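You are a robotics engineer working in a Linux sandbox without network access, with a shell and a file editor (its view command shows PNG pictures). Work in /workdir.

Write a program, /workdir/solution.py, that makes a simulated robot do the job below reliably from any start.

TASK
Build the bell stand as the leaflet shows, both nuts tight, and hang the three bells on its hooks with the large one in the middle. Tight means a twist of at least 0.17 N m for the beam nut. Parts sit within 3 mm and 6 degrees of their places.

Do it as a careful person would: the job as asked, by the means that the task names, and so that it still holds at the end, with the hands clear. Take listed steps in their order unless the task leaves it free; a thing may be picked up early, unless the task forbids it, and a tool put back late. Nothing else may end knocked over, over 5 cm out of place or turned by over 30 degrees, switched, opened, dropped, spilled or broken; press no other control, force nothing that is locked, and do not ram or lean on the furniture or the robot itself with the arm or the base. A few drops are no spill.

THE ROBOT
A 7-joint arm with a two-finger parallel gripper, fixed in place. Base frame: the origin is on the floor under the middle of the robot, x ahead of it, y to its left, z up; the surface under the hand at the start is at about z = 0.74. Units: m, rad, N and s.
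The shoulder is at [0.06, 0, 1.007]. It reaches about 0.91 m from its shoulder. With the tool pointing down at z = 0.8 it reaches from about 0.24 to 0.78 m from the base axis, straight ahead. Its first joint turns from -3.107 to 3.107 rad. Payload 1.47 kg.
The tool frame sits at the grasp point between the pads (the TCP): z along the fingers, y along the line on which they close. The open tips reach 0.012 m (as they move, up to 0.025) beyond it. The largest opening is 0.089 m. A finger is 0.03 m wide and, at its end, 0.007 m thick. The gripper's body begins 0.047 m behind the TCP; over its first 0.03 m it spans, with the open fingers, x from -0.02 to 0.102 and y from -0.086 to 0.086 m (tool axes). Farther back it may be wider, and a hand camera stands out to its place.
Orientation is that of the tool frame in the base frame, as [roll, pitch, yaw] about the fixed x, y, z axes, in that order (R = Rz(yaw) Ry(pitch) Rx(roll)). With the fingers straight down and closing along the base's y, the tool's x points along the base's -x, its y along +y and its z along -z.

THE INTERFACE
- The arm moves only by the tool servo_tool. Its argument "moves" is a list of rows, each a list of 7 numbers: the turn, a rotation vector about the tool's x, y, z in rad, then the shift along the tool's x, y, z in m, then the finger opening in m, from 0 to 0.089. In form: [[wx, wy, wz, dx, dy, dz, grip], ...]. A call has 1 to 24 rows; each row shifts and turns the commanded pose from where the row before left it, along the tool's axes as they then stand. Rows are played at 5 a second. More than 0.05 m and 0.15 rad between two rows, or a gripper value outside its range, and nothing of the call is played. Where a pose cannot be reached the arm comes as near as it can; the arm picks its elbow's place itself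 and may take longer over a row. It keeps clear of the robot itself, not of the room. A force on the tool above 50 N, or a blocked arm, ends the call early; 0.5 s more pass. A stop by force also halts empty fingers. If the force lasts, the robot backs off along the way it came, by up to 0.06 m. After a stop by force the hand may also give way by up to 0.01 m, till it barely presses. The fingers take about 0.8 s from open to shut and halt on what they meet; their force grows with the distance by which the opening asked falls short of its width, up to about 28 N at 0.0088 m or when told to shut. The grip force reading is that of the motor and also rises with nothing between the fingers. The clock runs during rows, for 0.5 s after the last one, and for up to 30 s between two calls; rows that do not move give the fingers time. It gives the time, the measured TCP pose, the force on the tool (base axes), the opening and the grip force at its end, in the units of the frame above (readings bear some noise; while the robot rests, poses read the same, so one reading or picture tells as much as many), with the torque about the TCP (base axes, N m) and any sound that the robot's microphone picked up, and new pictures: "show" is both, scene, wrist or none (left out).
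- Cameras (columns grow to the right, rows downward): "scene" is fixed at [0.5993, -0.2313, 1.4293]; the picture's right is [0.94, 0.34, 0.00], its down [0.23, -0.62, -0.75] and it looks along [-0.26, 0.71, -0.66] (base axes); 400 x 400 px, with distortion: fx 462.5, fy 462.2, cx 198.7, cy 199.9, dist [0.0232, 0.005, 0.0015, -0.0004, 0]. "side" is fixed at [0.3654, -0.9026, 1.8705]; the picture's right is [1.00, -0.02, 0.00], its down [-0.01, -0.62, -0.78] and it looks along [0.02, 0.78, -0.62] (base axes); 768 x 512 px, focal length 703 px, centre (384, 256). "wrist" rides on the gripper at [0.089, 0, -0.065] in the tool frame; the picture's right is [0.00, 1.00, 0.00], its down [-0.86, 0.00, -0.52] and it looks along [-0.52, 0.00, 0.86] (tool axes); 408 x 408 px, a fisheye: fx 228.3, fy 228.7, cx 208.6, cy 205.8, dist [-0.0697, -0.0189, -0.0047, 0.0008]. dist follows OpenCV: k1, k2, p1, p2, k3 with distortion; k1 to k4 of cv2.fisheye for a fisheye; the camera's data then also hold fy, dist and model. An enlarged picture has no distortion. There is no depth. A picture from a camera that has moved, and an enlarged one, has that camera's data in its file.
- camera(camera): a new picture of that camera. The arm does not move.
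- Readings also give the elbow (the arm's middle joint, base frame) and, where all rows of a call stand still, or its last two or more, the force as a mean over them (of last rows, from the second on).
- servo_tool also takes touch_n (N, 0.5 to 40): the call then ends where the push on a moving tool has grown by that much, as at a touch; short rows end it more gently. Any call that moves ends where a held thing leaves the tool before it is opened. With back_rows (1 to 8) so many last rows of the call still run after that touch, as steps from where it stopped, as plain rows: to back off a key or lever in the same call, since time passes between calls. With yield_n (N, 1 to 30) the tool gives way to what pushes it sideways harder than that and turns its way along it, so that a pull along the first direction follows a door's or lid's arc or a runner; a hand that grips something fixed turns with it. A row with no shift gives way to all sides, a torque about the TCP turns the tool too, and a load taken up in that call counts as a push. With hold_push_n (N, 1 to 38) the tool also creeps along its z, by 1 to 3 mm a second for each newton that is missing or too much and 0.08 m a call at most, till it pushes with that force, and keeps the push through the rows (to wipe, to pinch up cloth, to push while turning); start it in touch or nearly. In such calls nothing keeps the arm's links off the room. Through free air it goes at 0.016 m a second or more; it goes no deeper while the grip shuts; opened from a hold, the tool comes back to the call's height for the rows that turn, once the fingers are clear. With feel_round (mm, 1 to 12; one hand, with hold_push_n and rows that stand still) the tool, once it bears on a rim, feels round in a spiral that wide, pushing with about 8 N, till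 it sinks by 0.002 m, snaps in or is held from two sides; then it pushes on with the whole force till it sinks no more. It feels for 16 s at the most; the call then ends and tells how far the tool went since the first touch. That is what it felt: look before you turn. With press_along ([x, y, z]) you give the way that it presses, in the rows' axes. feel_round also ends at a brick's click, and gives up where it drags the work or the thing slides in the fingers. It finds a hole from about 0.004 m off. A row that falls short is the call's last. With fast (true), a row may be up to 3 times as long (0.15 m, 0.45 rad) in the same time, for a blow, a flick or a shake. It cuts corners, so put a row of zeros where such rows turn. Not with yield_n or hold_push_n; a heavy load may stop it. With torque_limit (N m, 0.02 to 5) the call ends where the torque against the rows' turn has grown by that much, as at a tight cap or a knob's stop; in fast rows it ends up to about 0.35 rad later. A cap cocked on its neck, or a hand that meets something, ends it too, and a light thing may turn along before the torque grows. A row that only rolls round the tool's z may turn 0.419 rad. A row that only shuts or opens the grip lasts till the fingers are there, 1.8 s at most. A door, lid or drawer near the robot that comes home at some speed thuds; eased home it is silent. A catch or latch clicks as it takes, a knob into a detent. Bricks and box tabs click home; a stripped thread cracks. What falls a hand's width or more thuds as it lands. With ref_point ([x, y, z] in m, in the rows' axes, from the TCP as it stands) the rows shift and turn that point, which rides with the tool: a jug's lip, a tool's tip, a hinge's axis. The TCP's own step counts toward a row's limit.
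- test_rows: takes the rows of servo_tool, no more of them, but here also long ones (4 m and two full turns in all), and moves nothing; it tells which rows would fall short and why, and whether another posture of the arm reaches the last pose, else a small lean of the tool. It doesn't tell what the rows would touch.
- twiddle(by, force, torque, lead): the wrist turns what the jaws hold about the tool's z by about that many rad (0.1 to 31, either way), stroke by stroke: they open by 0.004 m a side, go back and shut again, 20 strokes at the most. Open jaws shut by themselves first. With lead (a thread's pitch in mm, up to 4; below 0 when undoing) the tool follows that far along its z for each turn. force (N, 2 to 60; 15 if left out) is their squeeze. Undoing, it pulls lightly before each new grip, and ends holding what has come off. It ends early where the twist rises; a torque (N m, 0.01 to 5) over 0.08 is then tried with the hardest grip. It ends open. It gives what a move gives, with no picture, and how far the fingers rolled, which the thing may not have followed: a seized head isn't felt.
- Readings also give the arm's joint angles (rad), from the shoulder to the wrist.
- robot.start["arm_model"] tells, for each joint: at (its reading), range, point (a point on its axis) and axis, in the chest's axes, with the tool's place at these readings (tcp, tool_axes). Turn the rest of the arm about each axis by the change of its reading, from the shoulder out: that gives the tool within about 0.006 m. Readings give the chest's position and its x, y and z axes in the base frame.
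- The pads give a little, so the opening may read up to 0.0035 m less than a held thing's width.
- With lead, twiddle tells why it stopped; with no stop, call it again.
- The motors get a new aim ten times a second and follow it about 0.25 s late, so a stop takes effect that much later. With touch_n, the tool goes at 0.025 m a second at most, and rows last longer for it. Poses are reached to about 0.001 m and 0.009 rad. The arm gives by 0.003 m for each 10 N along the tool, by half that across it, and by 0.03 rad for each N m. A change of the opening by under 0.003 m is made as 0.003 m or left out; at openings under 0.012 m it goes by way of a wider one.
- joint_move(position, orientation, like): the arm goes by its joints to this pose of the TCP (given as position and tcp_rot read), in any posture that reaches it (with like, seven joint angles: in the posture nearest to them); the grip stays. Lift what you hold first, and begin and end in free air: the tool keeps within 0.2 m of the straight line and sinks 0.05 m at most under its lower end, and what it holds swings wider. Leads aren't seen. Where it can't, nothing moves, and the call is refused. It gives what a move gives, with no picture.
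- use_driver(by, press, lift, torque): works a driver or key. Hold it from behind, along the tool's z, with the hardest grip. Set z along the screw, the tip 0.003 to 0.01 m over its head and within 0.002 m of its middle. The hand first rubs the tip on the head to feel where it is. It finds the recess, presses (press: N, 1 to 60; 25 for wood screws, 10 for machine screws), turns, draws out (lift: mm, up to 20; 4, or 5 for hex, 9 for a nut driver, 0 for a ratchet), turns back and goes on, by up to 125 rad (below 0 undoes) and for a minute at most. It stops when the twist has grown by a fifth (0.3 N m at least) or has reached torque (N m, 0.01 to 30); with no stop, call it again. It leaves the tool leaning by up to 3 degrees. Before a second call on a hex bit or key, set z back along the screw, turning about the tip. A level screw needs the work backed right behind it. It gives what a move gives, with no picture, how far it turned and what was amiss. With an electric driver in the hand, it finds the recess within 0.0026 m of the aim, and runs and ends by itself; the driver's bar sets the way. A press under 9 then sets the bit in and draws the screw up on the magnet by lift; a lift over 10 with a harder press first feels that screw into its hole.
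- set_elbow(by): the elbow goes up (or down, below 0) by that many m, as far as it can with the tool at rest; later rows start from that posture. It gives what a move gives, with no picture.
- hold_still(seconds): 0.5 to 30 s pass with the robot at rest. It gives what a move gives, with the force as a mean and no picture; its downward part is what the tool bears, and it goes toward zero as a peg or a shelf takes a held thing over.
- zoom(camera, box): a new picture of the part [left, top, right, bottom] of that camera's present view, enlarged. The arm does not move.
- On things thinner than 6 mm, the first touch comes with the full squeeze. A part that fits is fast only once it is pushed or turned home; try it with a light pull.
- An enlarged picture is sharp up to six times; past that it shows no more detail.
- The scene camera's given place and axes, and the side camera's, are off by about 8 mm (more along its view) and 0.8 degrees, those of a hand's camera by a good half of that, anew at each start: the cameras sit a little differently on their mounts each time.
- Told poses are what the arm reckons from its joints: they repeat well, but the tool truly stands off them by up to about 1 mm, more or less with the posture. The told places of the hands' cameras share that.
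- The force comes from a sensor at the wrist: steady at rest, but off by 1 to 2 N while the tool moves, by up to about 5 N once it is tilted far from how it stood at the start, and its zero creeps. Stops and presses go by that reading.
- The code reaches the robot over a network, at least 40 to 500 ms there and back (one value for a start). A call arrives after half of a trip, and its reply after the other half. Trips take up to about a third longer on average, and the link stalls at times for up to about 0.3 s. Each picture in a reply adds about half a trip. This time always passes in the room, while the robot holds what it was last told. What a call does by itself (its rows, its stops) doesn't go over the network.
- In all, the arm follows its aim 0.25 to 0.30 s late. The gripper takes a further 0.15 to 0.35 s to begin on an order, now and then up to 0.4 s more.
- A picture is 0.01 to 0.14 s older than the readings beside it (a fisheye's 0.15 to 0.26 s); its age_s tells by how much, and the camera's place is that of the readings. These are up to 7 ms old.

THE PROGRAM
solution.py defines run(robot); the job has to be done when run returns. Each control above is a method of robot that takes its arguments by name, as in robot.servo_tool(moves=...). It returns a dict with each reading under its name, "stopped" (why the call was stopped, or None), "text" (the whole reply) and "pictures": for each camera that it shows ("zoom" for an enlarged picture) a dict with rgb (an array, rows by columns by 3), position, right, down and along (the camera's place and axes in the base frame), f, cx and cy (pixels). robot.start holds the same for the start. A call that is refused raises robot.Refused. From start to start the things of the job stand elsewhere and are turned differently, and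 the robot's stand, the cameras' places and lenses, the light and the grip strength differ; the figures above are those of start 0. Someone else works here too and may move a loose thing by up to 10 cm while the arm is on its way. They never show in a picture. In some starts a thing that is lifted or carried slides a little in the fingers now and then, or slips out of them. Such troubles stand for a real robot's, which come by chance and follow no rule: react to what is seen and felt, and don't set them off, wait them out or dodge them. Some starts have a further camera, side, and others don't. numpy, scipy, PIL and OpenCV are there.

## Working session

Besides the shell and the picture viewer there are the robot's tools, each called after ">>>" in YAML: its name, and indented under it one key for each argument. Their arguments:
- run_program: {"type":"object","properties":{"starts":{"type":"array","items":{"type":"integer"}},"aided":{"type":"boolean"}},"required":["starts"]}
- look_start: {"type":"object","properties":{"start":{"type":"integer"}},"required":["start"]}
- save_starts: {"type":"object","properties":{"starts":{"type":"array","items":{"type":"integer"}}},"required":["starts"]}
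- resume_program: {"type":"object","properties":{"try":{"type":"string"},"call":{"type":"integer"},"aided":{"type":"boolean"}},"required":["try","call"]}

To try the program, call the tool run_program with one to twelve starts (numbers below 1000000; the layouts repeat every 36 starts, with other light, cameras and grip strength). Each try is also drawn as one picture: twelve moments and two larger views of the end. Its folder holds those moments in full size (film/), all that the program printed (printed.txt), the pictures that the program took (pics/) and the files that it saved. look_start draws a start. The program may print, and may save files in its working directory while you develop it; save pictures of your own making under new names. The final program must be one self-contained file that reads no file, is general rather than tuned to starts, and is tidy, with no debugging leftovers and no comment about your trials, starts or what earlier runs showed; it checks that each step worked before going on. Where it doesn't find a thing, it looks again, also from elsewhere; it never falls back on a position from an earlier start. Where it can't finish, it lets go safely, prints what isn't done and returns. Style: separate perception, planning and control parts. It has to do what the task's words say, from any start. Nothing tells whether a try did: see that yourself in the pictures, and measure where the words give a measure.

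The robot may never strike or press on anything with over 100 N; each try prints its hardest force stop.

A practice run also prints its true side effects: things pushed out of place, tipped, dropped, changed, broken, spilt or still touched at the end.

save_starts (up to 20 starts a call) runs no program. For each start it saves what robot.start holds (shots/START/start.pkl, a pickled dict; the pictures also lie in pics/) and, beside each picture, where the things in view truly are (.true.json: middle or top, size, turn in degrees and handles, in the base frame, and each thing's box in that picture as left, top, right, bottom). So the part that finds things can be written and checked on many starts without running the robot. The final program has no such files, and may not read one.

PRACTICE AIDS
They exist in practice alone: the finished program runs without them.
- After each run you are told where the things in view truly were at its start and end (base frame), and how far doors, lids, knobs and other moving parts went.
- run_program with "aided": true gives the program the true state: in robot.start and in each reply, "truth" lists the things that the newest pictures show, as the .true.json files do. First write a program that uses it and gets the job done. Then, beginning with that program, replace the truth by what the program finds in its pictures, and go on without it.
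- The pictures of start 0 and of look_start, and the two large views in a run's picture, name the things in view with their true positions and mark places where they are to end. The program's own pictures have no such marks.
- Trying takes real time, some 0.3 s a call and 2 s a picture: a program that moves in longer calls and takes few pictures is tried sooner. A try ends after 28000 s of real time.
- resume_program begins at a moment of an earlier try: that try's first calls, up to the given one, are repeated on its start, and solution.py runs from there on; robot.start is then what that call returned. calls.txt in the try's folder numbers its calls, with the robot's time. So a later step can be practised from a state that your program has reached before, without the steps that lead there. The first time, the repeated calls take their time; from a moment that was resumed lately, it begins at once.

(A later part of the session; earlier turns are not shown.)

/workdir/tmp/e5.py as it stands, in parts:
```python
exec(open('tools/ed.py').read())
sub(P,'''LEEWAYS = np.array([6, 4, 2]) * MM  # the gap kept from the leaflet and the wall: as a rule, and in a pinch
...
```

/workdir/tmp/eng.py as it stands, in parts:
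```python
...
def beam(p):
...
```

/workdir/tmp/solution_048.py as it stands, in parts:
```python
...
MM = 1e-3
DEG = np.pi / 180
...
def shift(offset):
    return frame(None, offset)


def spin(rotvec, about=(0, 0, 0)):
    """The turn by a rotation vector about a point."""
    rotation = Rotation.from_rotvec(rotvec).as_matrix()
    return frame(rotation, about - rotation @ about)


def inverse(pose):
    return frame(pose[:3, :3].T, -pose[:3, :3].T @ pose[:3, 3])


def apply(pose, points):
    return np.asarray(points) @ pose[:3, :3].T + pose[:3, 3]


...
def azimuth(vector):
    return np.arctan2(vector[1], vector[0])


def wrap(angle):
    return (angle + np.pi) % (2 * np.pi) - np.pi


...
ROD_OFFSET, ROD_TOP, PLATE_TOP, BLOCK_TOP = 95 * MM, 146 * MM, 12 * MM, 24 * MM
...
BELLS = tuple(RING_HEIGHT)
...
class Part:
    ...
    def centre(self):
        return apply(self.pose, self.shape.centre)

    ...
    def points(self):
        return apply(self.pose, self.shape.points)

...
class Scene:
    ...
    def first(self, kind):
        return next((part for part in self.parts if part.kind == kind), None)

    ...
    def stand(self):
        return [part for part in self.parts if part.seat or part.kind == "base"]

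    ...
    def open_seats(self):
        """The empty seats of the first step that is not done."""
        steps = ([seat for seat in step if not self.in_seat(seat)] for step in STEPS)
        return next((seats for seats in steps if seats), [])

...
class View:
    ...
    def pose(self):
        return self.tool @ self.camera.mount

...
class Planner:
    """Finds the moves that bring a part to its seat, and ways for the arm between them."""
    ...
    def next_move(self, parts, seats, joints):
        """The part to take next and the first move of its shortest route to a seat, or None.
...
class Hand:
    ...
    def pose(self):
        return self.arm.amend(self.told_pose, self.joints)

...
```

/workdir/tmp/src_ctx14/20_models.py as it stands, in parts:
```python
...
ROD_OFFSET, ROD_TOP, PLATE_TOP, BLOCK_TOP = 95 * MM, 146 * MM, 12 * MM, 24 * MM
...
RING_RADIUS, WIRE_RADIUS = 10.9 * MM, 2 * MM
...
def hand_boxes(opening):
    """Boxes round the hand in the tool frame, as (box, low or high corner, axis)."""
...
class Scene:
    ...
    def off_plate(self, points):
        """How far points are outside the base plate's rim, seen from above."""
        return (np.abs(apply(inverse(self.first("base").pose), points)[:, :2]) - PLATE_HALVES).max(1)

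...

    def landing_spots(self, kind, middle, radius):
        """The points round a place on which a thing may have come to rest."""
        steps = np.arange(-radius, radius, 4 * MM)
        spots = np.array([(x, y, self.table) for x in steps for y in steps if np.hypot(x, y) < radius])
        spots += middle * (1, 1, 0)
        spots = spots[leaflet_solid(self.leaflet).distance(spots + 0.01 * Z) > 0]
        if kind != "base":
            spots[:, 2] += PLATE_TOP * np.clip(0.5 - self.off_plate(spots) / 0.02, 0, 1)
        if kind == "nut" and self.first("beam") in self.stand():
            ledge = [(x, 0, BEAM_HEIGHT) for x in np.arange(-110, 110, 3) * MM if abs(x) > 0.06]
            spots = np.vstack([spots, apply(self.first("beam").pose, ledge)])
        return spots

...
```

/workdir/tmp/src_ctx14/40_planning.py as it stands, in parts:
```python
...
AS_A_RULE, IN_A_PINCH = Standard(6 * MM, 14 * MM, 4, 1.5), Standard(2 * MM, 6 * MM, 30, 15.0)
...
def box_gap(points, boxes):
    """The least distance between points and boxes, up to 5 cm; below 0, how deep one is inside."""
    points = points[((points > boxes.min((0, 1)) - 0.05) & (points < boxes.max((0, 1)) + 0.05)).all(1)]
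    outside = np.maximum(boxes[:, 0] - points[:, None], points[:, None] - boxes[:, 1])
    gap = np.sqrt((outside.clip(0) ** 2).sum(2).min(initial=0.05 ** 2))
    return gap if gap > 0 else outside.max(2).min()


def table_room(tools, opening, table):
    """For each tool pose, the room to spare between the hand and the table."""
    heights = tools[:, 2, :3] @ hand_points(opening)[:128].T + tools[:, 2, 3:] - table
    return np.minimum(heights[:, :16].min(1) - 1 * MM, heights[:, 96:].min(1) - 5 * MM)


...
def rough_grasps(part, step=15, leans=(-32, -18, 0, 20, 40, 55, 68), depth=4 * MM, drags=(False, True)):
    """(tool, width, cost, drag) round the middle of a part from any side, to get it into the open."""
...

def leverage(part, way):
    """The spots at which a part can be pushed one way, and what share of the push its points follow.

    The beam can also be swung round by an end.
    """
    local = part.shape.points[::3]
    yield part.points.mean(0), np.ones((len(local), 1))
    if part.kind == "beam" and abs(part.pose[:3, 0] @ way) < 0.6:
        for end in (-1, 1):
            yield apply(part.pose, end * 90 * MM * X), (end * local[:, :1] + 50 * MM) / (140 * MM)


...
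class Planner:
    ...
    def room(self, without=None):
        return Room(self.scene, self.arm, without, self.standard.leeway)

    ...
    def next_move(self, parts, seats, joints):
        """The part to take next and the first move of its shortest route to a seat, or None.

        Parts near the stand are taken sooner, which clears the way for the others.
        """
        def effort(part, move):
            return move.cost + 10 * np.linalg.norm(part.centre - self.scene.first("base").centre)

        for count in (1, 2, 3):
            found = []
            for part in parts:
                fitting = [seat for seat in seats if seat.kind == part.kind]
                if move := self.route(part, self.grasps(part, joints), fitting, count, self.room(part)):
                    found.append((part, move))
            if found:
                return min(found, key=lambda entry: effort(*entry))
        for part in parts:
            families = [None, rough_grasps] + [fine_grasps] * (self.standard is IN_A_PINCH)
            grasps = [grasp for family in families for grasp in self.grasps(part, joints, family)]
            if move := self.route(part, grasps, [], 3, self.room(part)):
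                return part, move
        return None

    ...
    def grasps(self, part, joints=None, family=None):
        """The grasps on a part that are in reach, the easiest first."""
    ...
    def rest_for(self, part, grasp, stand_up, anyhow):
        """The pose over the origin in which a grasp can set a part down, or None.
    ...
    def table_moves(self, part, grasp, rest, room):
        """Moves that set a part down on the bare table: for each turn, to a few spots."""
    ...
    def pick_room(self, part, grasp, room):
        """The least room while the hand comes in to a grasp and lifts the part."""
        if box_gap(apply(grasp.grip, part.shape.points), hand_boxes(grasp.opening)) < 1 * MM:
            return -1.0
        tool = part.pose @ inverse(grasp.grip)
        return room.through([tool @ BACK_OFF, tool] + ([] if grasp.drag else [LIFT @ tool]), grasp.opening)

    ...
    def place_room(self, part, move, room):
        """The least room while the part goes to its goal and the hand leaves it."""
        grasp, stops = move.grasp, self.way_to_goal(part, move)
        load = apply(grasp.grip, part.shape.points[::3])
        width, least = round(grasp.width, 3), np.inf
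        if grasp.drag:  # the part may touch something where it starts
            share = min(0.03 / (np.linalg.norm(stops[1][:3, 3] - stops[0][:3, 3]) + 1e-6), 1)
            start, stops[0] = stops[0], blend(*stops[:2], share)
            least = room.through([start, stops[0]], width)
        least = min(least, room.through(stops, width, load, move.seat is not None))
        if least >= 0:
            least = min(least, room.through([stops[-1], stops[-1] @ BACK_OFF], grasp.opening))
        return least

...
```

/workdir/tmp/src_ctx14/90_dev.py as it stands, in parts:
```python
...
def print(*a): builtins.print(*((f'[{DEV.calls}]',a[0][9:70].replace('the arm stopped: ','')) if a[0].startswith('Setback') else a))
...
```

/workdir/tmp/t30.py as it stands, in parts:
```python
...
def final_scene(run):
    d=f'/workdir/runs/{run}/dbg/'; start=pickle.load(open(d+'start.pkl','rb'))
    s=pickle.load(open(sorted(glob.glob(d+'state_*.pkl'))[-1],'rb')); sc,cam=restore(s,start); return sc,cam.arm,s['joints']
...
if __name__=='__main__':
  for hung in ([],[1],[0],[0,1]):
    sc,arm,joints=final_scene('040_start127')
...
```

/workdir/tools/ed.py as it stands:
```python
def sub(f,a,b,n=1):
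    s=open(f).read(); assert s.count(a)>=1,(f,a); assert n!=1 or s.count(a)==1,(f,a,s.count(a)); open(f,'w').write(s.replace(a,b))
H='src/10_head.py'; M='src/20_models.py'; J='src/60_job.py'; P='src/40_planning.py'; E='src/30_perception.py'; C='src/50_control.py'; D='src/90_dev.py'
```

```bash
cd /workdir && export OPENBLAS_NUM_THREADS=1 && cat > tmp/t31.py <<'E'
import sys; sys.argv,ARG=sys.argv[:1],sys.argv[1:]
__name__='x'; exec(open('/workdir/tmp/t30.py').read())
RUNS=['040_start127','040_start125','040_start126','040_start128','040_start129','040_start130','040_start131','040_start132','036_start108','036_start109','036_start110','036_start112']
def case(seed):
    rng=np.random.default_rng(seed); sc,arm,joints=final_scene(RUNS[seed%len(RUNS)])
    bells=[p for p in sc.parts if p.kind in BELLS]; p=bells[rng.integers(3)]; p.seat=None
    for o in bells:
        if o is not p and rng.random()<.5: sc.parts.remove(o)
    base=sc.first('base'); tree=cKDTree(np.vstack([o.points for o in sc.stand()])); sign=np.sign(base.pose[:3,1]@sc.first('beam').pose[:3,1])
    while True:
        tip,roll=[(0,0),(106,90),(106,90),(105,45)][rng.integers(4)]; az=rng.uniform(0,360); x,y=rng.uniform(-.07,.07),sign*rng.uniform(-.03,.015)
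        p.pose=spin(az*DEG*Z)@spin(tip*DEG*Y)@spin(roll*DEG*Z); p.pose=shift((apply(base.pose,[x,y,0])-p.centre)*(1,1,0)+(sc.table+PLATE_TOP-p.bottom)*Z)@p.pose
        l=apply(inverse(base.pose),p.points); boss=(20*MM-(np.hypot(l[:,0],l[:,1]).clip(4*MM)-4*MM)*6.5/24-l[:,2])[np.hypot(l[:,0],l[:,1])<28*MM].max(initial=0)
        if boss>4*MM: continue
        p.pose=shift(boss*Z)@p.pose
        if tree.query(p.points[p.points[:,2]>p.bottom+6*MM])[0].min()>2*MM and np.abs(l[l[:,2]<26*MM][:,0]).max()<80*MM: break
    return sc,arm,joints,p,f"{seed} {p.kind} tip {tip} az {np.degrees(wrap(az*DEG-azimuth(p.centre))):.0f} xy {x*1e3:.0f},{y*1e3:.0f} hung {sum(o.kind in BELLS for o in sc.stand())} r {np.hypot(*p.centre[:2]):.2f}"
if ARG:
  for seed in range(int(ARG[0]),int(ARG[1]),int(ARG[2])):
    sc,arm,joints,p,name=case(seed); pl=Planner(sc,arm); t=time.time(); m=pl.next_move([p],sc.open_seats(),joints)
    if m: mv=m[1]; tool=p.pose@inverse(mv.grasp.grip); r=f"GRASP drag={mv.grasp.drag} w {mv.grasp.width*1e3:.0f} lean {np.degrees(np.arccos(-tool[2,2])):.0f} cost {mv.cost:.1f}"
    print(name,'->',r if m else 'none',f'{time.time()-t:.0f}s',flush=True)
E
(timeout 280 python3 tmp/t31.py 0 36 2 > tmp/p0.txt &  timeout 280 python3 tmp/t31.py 1 36 2 > tmp/p1.txt; wait); sort -n tmp/p0.txt tmp/p1.txt | tee tmp/p_old.txt
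```

```text
0 small bell tip 106 az -16 xy 44,-11 hung 0 r 0.57 -> none 2s
1 small bell tip 106 az -74 xy -26,11 hung 1 r 0.61 -> none 3s
2 small bell tip 105 az -28 xy -32,0 hung 1 r 0.59 -> GRASP drag=False w 44 lean 55 cost 7.7 3s
3 small bell tip 0 az -175 xy -57,11 hung 1 r 0.50 -> none 2s
4 large bell tip 106 az -0 xy 52,6 hung 2 r 0.57 -> none 3s
5 large bell tip 106 az -98 xy 48,12 hung 2 r 0.57 -> GRASP drag=False w 52 lean 68 cost 9.5 4s
6 large bell tip 106 az 74 xy 25,-24 hung 0 r 0.43 -> GRASP drag=False w 58 lean 68 cost 12.4 3s
7 small bell tip 106 az 49 xy -28,-9 hung 2 r 0.51 -> none 2s
8 small bell tip 106 az 50 xy -34,-22 hung 1 r 0.51 -> none 2s
9 small bell tip 105 az -104 xy 30,-11 hung 1 r 0.50 -> none 3s
10 small bell tip 105 az -143 xy -50,-11 hung 1 r 0.58 -> none 2s
11 large bell tip 0 az -6 xy -49,-12 hung 1 r 0.54 -> none 2s
12 small bell tip 105 az 19 xy 55,-9 hung 1 r 0.58 -> none 2s
13 large bell tip 106 az 41 xy 44,26 hung 2 r 0.62 -> GRASP drag=True w 51 lean 68 cost 11.9 3s
14 large bell tip 105 az 69 xy 36,23 hung 1 r 0.58 -> GRASP drag=False w 69 lean 55 cost 12.8 3s
15 small bell tip 105 az -63 xy -5,-14 hung 1 r 0.53 -> none 3s
16 small bell tip 106 az 66 xy 17,29 hung 0 r 0.55 -> GRASP drag=False w 36 lean 55 cost 10.0 2s
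17 large bell tip 105 az 68 xy -40,13 hung 1 r 0.49 -> GRASP drag=False w 55 lean 68 cost 10.4 4s
18 small bell tip 106 az 179 xy 40,-30 hung 1 r 0.44 -> GRASP drag=False w 43 lean 55 cost 9.6 2s
19 small bell tip 106 az -11 xy -27,-2 hung 1 r 0.51 -> none 2s
20 small bell tip 106 az 150 xy -13,-27 hung 0 r 0.53 -> GRASP drag=False w 40 lean 55 cost 8.3 2s
21 large bell tip 105 az -146 xy -8,30 hung 2 r 0.45 -> none 2s
22 small bell tip 106 az 180 xy -6,-14 hung 0 r 0.58 -> none 2s
23 large bell tip 106 az 53 xy 30,9 hung 1 r 0.55 -> none 3s
24 small bell tip 106 az 10 xy 34,-7 hung 1 r 0.57 -> none 2s
25 small bell tip 106 az -10 xy 25,5 hung 0 r 0.64 -> GRASP drag=False w 43 lean 55 cost 8.2 2s
26 small bell tip 106 az -159 xy 44,5 hung 0 r 0.59 -> none 2s
27 large bell tip 106 az 44 xy -29,-12 hung 0 r 0.52 -> none 2s
28 small bell tip 105 az 70 xy -39,3 hung 2 r 0.58 -> none 3s
29 large bell tip 106 az -136 xy 16,-14 hung 2 r 0.53 -> GRASP drag=False w 49 lean 68 cost 10.1 4s
30 small bell tip 0 az 165 xy 40,9 hung 0 r 0.40 -> GRASP drag=False w 29 lean 55 cost 10.1 3s
31 small bell tip 0 az 122 xy -55,17 hung 1 r 0.48 -> none 3s
32 small bell tip 106 az 15 xy -24,-14 hung 1 r 0.52 -> none 2s
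33 small bell tip 105 az 178 xy -42,7 hung 2 r 0.45 -> none 2s
34 large bell tip 105 az 54 xy 24,2 hung 1 r 0.56 -> none 3s
35 large bell tip 106 az -36 xy -56,30 hung 1 r 0.50 -> GRASP drag=False w 54 lean 55 cost 9.9 2s
```

```bash
cd /workdir && export OPENBLAS_NUM_THREADS=1 && python3 - <<'E'
exec(open('tools/ed.py').read())
sub(P,'''def leverage(part, way):''','''def end_grasps(part):
    """Nearly level grasps on the near end of a part, to draw it out from under the beam."""
    for depth in (-4 * MM, -12 * MM, -20 * MM, -28 * MM):
        yield from rough_grasps(part, 10, (45, 57, 66, 74), depth, [True])


def leverage(part, way):''')
sub(P,'''            families = [None, rough_grasps] + [fine_grasps] * (self.standard is IN_A_PINCH)
''','''            families = [None, rough_grasps] + [fine_grasps] * (self.standard is IN_A_PINCH)
            families += [end_grasps] * (part.kind in BELLS and self.scene.on_plate(part))
''')
sub(P,'''        if grasp.drag:  # the part may touch something where it starts
''','''        if grasp.drag and self.scene.on_plate(part):  # its underside may rub on the plate
            load = load[part.points[::3, 2] > self.scene.table + BLOCK_TOP]
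        if grasp.drag:  # the part may touch something where it starts
''')
sub(M,'''    def landing_spots(self''','''    def on_plate(self, part):
        return self.off_plate(part.centre[None])[0] < 0

    def landing_spots(self''')
E
(timeout 280 python3 tmp/t31.py 0 36 2 > tmp/p0.txt &  timeout 280 python3 tmp/t31.py 1 36 2 > tmp/p1.txt; wait); sort -n tmp/p0.txt tmp/p1.txt | tee tmp/p_new.txt | cut -c1-130
```

```text
Traceback (most recent call last):
  File "/workdir/tmp/t31.py", line 20, in <module>
    sc,arm,joints,p,name=case(seed); pl=Planner(sc,arm); t=time.time(); m=pl.next_move([p],sc.open_seats(),joints)
                                                                          ~~~~~~~~~~~~^^^^^^^^^^^^^^^^^^^^^^^^^^^^
  File "/workdir/src/40_planning.py", line 332, in next_move
    families += [end_grasps] * (part.kind in BELLS and self.scene.on_plate(part))
                ~~~~~~~~~~~~~^~~~~~~~~~~~~~~~~~~~~~~~~~~~~~~~~~~~~~~~~~~~~~~~~~~~
TypeError: can't multiply sequence by non-int of type 'numpy.bool'
Traceback (most recent call last):
  File "/workdir/tmp/t31.py", line 20, in <module>
    sc,arm,joints,p,name=case(seed); pl=Planner(sc,arm); t=time.time(); m=pl.next_move([p],sc.open_seats(),joints)
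                                                                          ~~~~~~~~~~~~^^^^^^^^^^^^^^^^^^^^^^^^^^^^
  File "/workdir/src/40_planning.py", line 332, in next_move
    families += [end_grasps] * (part.kind in BELLS and self.scene.on_plate(part))
                ~~~~~~~~~~~~~^~~~~~~~~~~~~~~~~~~~~~~~~~~~~~~~~~~~~~~~~~~~~~~~~~~~
TypeError: can't multiply sequence by non-int of type 'numpy.bool'
```

```bash
cd /workdir && export OPENBLAS_NUM_THREADS=1 && python3 - <<'E'
exec(open('tools/ed.py').read())
sub(M,'return self.off_plate(part.centre[None])[0] < 0','return bool(self.off_plate(part.centre[None]) < 0)')
E
(timeout 280 python3 tmp/t31.py 0 36 2 > tmp/p0.txt &  timeout 280 python3 tmp/t31.py 1 36 2 > tmp/p1.txt; wait); sort -n tmp/p0.txt tmp/p1.txt | tee tmp/p_new.txt | cut -c1-130
```

```text
0 small bell tip 106 az -16 xy 44,-11 hung 0 r 0.57 -> none 4s
1 small bell tip 106 az -74 xy -26,11 hung 1 r 0.61 -> GRASP drag=True w 8 lean 57 cost 11.2 4s
2 small bell tip 105 az -28 xy -32,0 hung 1 r 0.59 -> GRASP drag=False w 44 lean 55 cost 7.7 3s
3 small bell tip 0 az -175 xy -57,11 hung 1 r 0.50 -> none 4s
4 large bell tip 106 az -0 xy 52,6 hung 2 r 0.57 -> GRASP drag=True w 50 lean 57 cost 15.0 7s
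5 large bell tip 106 az -98 xy 48,12 hung 2 r 0.57 -> GRASP drag=False w 52 lean 68 cost 9.5 4s
6 large bell tip 106 az 74 xy 25,-24 hung 0 r 0.43 -> GRASP drag=False w 58 lean 68 cost 12.4 5s
7 small bell tip 106 az 49 xy -28,-9 hung 2 r 0.51 -> none 4s
8 small bell tip 106 az 50 xy -34,-22 hung 1 r 0.51 -> none 4s
9 small bell tip 105 az -104 xy 30,-11 hung 1 r 0.50 -> none 5s
10 small bell tip 105 az -143 xy -50,-11 hung 1 r 0.58 -> none 4s
11 large bell tip 0 az -6 xy -49,-12 hung 1 r 0.54 -> none 4s
12 small bell tip 105 az 19 xy 55,-9 hung 1 r 0.58 -> GRASP drag=True w 8 lean 74 cost 11.7 5s
13 large bell tip 106 az 41 xy 44,26 hung 2 r 0.62 -> GRASP drag=True w 58 lean 57 cost 10.4 4s
14 large bell tip 105 az 69 xy 36,23 hung 1 r 0.58 -> GRASP drag=True w 54 lean 45 cost 11.0 6s
15 small bell tip 105 az -63 xy -5,-14 hung 1 r 0.53 -> none 5s
16 small bell tip 106 az 66 xy 17,29 hung 0 r 0.55 -> GRASP drag=False w 36 lean 55 cost 10.0 3s
17 large bell tip 105 az 68 xy -40,13 hung 1 r 0.49 -> GRASP drag=False w 55 lean 68 cost 10.4 5s
18 small bell tip 106 az 179 xy 40,-30 hung 1 r 0.44 -> GRASP drag=True w 8 lean 57 cost 8.6 3s
19 small bell tip 106 az -11 xy -27,-2 hung 1 r 0.51 -> none 3s
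20 small bell tip 106 az 150 xy -13,-27 hung 0 r 0.53 -> GRASP drag=False w 40 lean 55 cost 8.3 3s
21 large bell tip 105 az -146 xy -8,30 hung 2 r 0.45 -> GRASP drag=True w 69 lean 57 cost 15.4 5s
22 small bell tip 106 az 180 xy -6,-14 hung 0 r 0.58 -> none 3s
23 large bell tip 106 az 53 xy 30,9 hung 1 r 0.55 -> none 5s
24 small bell tip 106 az 10 xy 34,-7 hung 1 r 0.57 -> GRASP drag=True w 8 lean 74 cost 11.1 4s
25 small bell tip 106 az -10 xy 25,5 hung 0 r 0.64 -> GRASP drag=False w 43 lean 55 cost 8.2 2s
26 small bell tip 106 az -159 xy 44,5 hung 0 r 0.59 -> none 3s
27 large bell tip 106 az 44 xy -29,-12 hung 0 r 0.52 -> none 5s
28 small bell tip 105 az 70 xy -39,3 hung 2 r 0.58 -> none 5s
29 large bell tip 106 az -136 xy 16,-14 hung 2 r 0.53 -> GRASP drag=False w 49 lean 68 cost 10.1 5s
30 small bell tip 0 az 165 xy 40,9 hung 0 r 0.40 -> GRASP drag=False w 29 lean 55 cost 10.1 6s
31 small bell tip 0 az 122 xy -55,17 hung 1 r 0.48 -> GRASP drag=True w 29 lean 57 cost 12.0 5s
32 small bell tip 106 az 15 xy -24,-14 hung 1 r 0.52 -> GRASP drag=True w 8 lean 57 cost 10.4 5s
33 small bell tip 105 az 178 xy -42,7 hung 2 r 0.45 -> none 4s
34 large bell tip 105 az 54 xy 24,2 hung 1 r 0.56 -> GRASP drag=True w 48 lean 57 cost 15.2 6s
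35 large bell tip 106 az -36 xy -56,30 hung 1 r 0.50 -> GRASP drag=False w 54 lean 55 cost 9.9 3s
```

```bash
cd /workdir && export OPENBLAS_NUM_THREADS=1 && cat > tmp/t32.py <<'E'
import sys; A=sys.argv[1:]; sys.argv=sys.argv[:1]
exec(open('/workdir/tmp/t31.py').read())
from collections import Counter
for seed in map(int,A):
    sc,arm,joints,p,name=case(seed); pl=Planner(sc,arm); room=pl.room(p)
    opts=list(end_grasps(p)); gs=pl.grasps(p,joints,end_grasps); c=Counter(); ex=[]
    for g in gs:
        tool=p.pose@inverse(g.grip); lean=round(np.degrees(np.arccos(-tool[2,2])))
        if box_gap(apply(g.grip,p.shape.points),hand_boxes(g.opening))<1*MM: c['self']+=1; continue
        if table_room(tool[None],g.opening,sc.table)[0]<0: c['table']+=1; continue
        gaps=[box_gap(apply(inverse(tool),room.stand.data),hand_boxes(g.opening)[[k]]) for k in range(15)]
        r=pl.pick_room(p,g,room)
        if r<0: c['pick reach' if r==-1 else f'box{np.argmin(gaps)%5 if np.argmin(gaps)<10 else np.argmin(gaps)}' if min(gaps)<1*MM else 'pick other']+=1; continue
        rest=pl.rest_for(p,g,False,True)
        if rest is None: c['rest']+=1; continue
        ms=pl.table_moves(p,g,rest,room)[:30]
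        if not ms: c['no goal']+=1; continue
        rs=[pl.place_room(p,m,room) for m in ms]
        c['ok' if max(rs)>=0 else 'place']+=1; ex.append((lean,round(g.width*1e3),round(max(rs)*1e3,1)))
    print(name,len(opts),len(gs),dict(c),ex[:8],flush=True)
E
(python3 tmp/t32.py 0 3 7 8 9 10 11 > tmp/p0.txt & python3 tmp/t32.py 15 19 22 23 26 27 28 33 > tmp/p1.txt; wait); cat tmp/p0.txt tmp/p1.txt
```

```text
0 small bell tip 106 az -16 xy 44,-11 hung 0 r 0.57 235 125 {'box14': 70, 'box2': 4, 'box3': 4, 'box11': 13, 'box10': 5, 'place': 2, 'pick reach': 18, 'box4': 2, 'table': 7} [(57, 39, np.float64(-2.8)), (57, 40, np.float64(-2.0))]
3 small bell tip 0 az -175 xy -57,11 hung 1 r 0.50 196 148 {'pick reach': 7, 'box1': 4, 'box14': 43, 'box2': 18, 'box11': 46, 'box4': 8, 'box3': 9, 'box10': 13} []
7 small bell tip 106 az 49 xy -28,-9 hung 2 r 0.51 218 148 {'box10': 65, 'box14': 38, 'box11': 22, 'table': 10, 'pick reach': 9, 'box2': 2, 'pick other': 1, 'box3': 1} []
8 small bell tip 106 az 50 xy -34,-22 hung 1 r 0.51 222 150 {'box10': 27, 'box2': 38, 'box3': 32, 'box14': 13, 'pick reach': 13, 'table': 10, 'box11': 13, 'box1': 4} []
9 small bell tip 105 az -104 xy 30,-11 hung 1 r 0.50 303 236 {'box3': 2, 'box11': 36, 'box10': 54, 'box14': 95, 'box4': 1, 'table': 23, 'pick reach': 13, 'pick other': 3, 'box0': 9} []
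10 small bell tip 105 az -143 xy -50,-11 hung 1 r 0.58 305 144 {'box11': 39, 'box14': 28, 'box10': 30, 'self': 1, 'box3': 10, 'pick reach': 22, 'box0': 1, 'box4': 1, 'table': 11, 'box2': 1} []
11 large bell tip 0 az -6 xy -49,-12 hung 1 r 0.54 223 168 {'box10': 26, 'pick reach': 23, 'box14': 38, 'box11': 43, 'box3': 15, 'box2': 18, 'box1': 4, 'box0': 1} []
15 small bell tip 105 az -63 xy -5,-14 hung 1 r 0.53 310 230 {'box10': 62, 'box11': 73, 'box14': 43, 'box4': 9, 'table': 16, 'pick reach': 12, 'box3': 15} []
19 small bell tip 106 az -11 xy -27,-2 hung 1 r 0.51 216 99 {'box2': 6, 'box0': 1, 'box3': 31, 'box14': 18, 'pick reach': 8, 'box10': 16, 'box11': 14, 'table': 5} []
22 small bell tip 106 az 180 xy -6,-14 hung 0 r 0.58 247 82 {'box14': 6, 'pick reach': 10, 'box11': 44, 'box4': 1, 'box10': 10, 'table': 11} []
23 large bell tip 106 az 53 xy 30,9 hung 1 r 0.55 344 247 {'box14': 24, 'box11': 123, 'box10': 39, 'pick reach': 21, 'box3': 19, 'box2': 3, 'table': 11, 'box4': 7} []
26 small bell tip 106 az -159 xy 44,5 hung 0 r 0.59 227 71 {'pick reach': 8, 'box14': 19, 'box10': 4, 'box3': 2, 'box11': 25, 'box2': 7, 'table': 4, 'box1': 2} []
27 large bell tip 106 az 44 xy -29,-12 hung 0 r 0.52 344 233 {'box14': 65, 'box11': 51, 'box10': 41, 'box0': 1, 'pick reach': 26, 'box3': 24, 'box2': 18, 'table': 6, 'box4': 1} []
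28 small bell tip 105 az 70 xy -39,3 hung 2 r 0.58 300 229 {'pick reach': 20, 'box3': 7, 'box10': 43, 'box11': 35, 'box2': 52, 'box14': 44, 'table': 18, 'box1': 9, 'self': 1} []
33 small bell tip 105 az 178 xy -42,7 hung 2 r 0.45 307 123 {'pick other': 4, 'box11': 16, 'pick reach': 2, 'box10': 58, 'box14': 23, 'self': 2, 'box3': 8, 'table': 8, 'box2': 1, 'box0': 1} []
```

```bash
cd /workdir && export OPENBLAS_NUM_THREADS=1 && python3 - <<'E'
exec(open('tools/ed.py').read())
sub(P,'''        yield from rough_grasps(part, 10, (45, 57, 66, 74), depth, [True])
''','''        options = rough_grasps(part, 10, (45, 57, 66, 74), depth, [True])
        yield from (option for option in options if option[1] > 2 * RING_RADIUS)  # more than a sliver
''')
E
sed -i 's/for hung in (\[\],\[1\],\[0\],\[0,1\]):/for hung in eval(sys.argv[1]):/' tmp/t30.py
(timeout 200 python3 tmp/t30.py "[[],[0]]" > tmp/p0.txt & timeout 200 python3 tmp/t30.py "[[1],[0,1]]" > tmp/p1.txt; wait); cat tmp/p0.txt tmp/p1.txt
```

```text
[] [0.523  0.121  0.7672] ['GRASP drag=True w 50 lean 45 az -40 to [-100.   75.] 7s']
[0] [0.523  0.121  0.7672] ['GRASP drag=True w 50 lean 45 az -40 to [-100.   75.] 7s']
[1] [0.523  0.121  0.7672] ['GRASP drag=True w 52 lean 57 az -20 to [-82.  94.] 7s']
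[0, 1] [0.523  0.121  0.7672] ['GRASP drag=True w 52 lean 57 az -20 to [-82.  94.] 7s']
```

```bash
cd /workdir && cmp solution.py tmp/solution_048.py && echo same && wc -l solution.py src/* && diff -r src tmp/src_ctx14 | head -150
```

```text
same
  2721 solution.py
   122 src/10_head.py
   474 src/20_models.py
   780 src/30_perception.py
   677 src/40_planning.py
   119 src/50_control.py
   552 src/60_job.py
   148 src/90_dev.py
  5593 total
diff -r src/20_models.py tmp/src_ctx14/20_models.py
434,436d433
<     def on_plate(self, part):
<         return bool(self.off_plate(part.centre[None]) < 0)
< 
diff -r src/40_planning.py tmp/src_ctx14/40_planning.py
230,236d229
< def end_grasps(part):
<     """Nearly level grasps on the near end of a part, to draw it out from under the beam."""
<     for depth in (-4 * MM, -12 * MM, -20 * MM, -28 * MM):
<         options = rough_grasps(part, 10, (45, 57, 66, 74), depth, [True])
<         yield from (option for option in options if option[1] > 2 * RING_RADIUS)  # more than a sliver
< 
< 
333d325
<             families += [end_grasps] * (part.kind in BELLS and self.scene.on_plate(part))
497,498d488
<         if grasp.drag and self.scene.on_plate(part):  # its underside may rub on the plate
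<             load = load[part.points[::3, 2] > self.scene.table + BLOCK_TOP]
```

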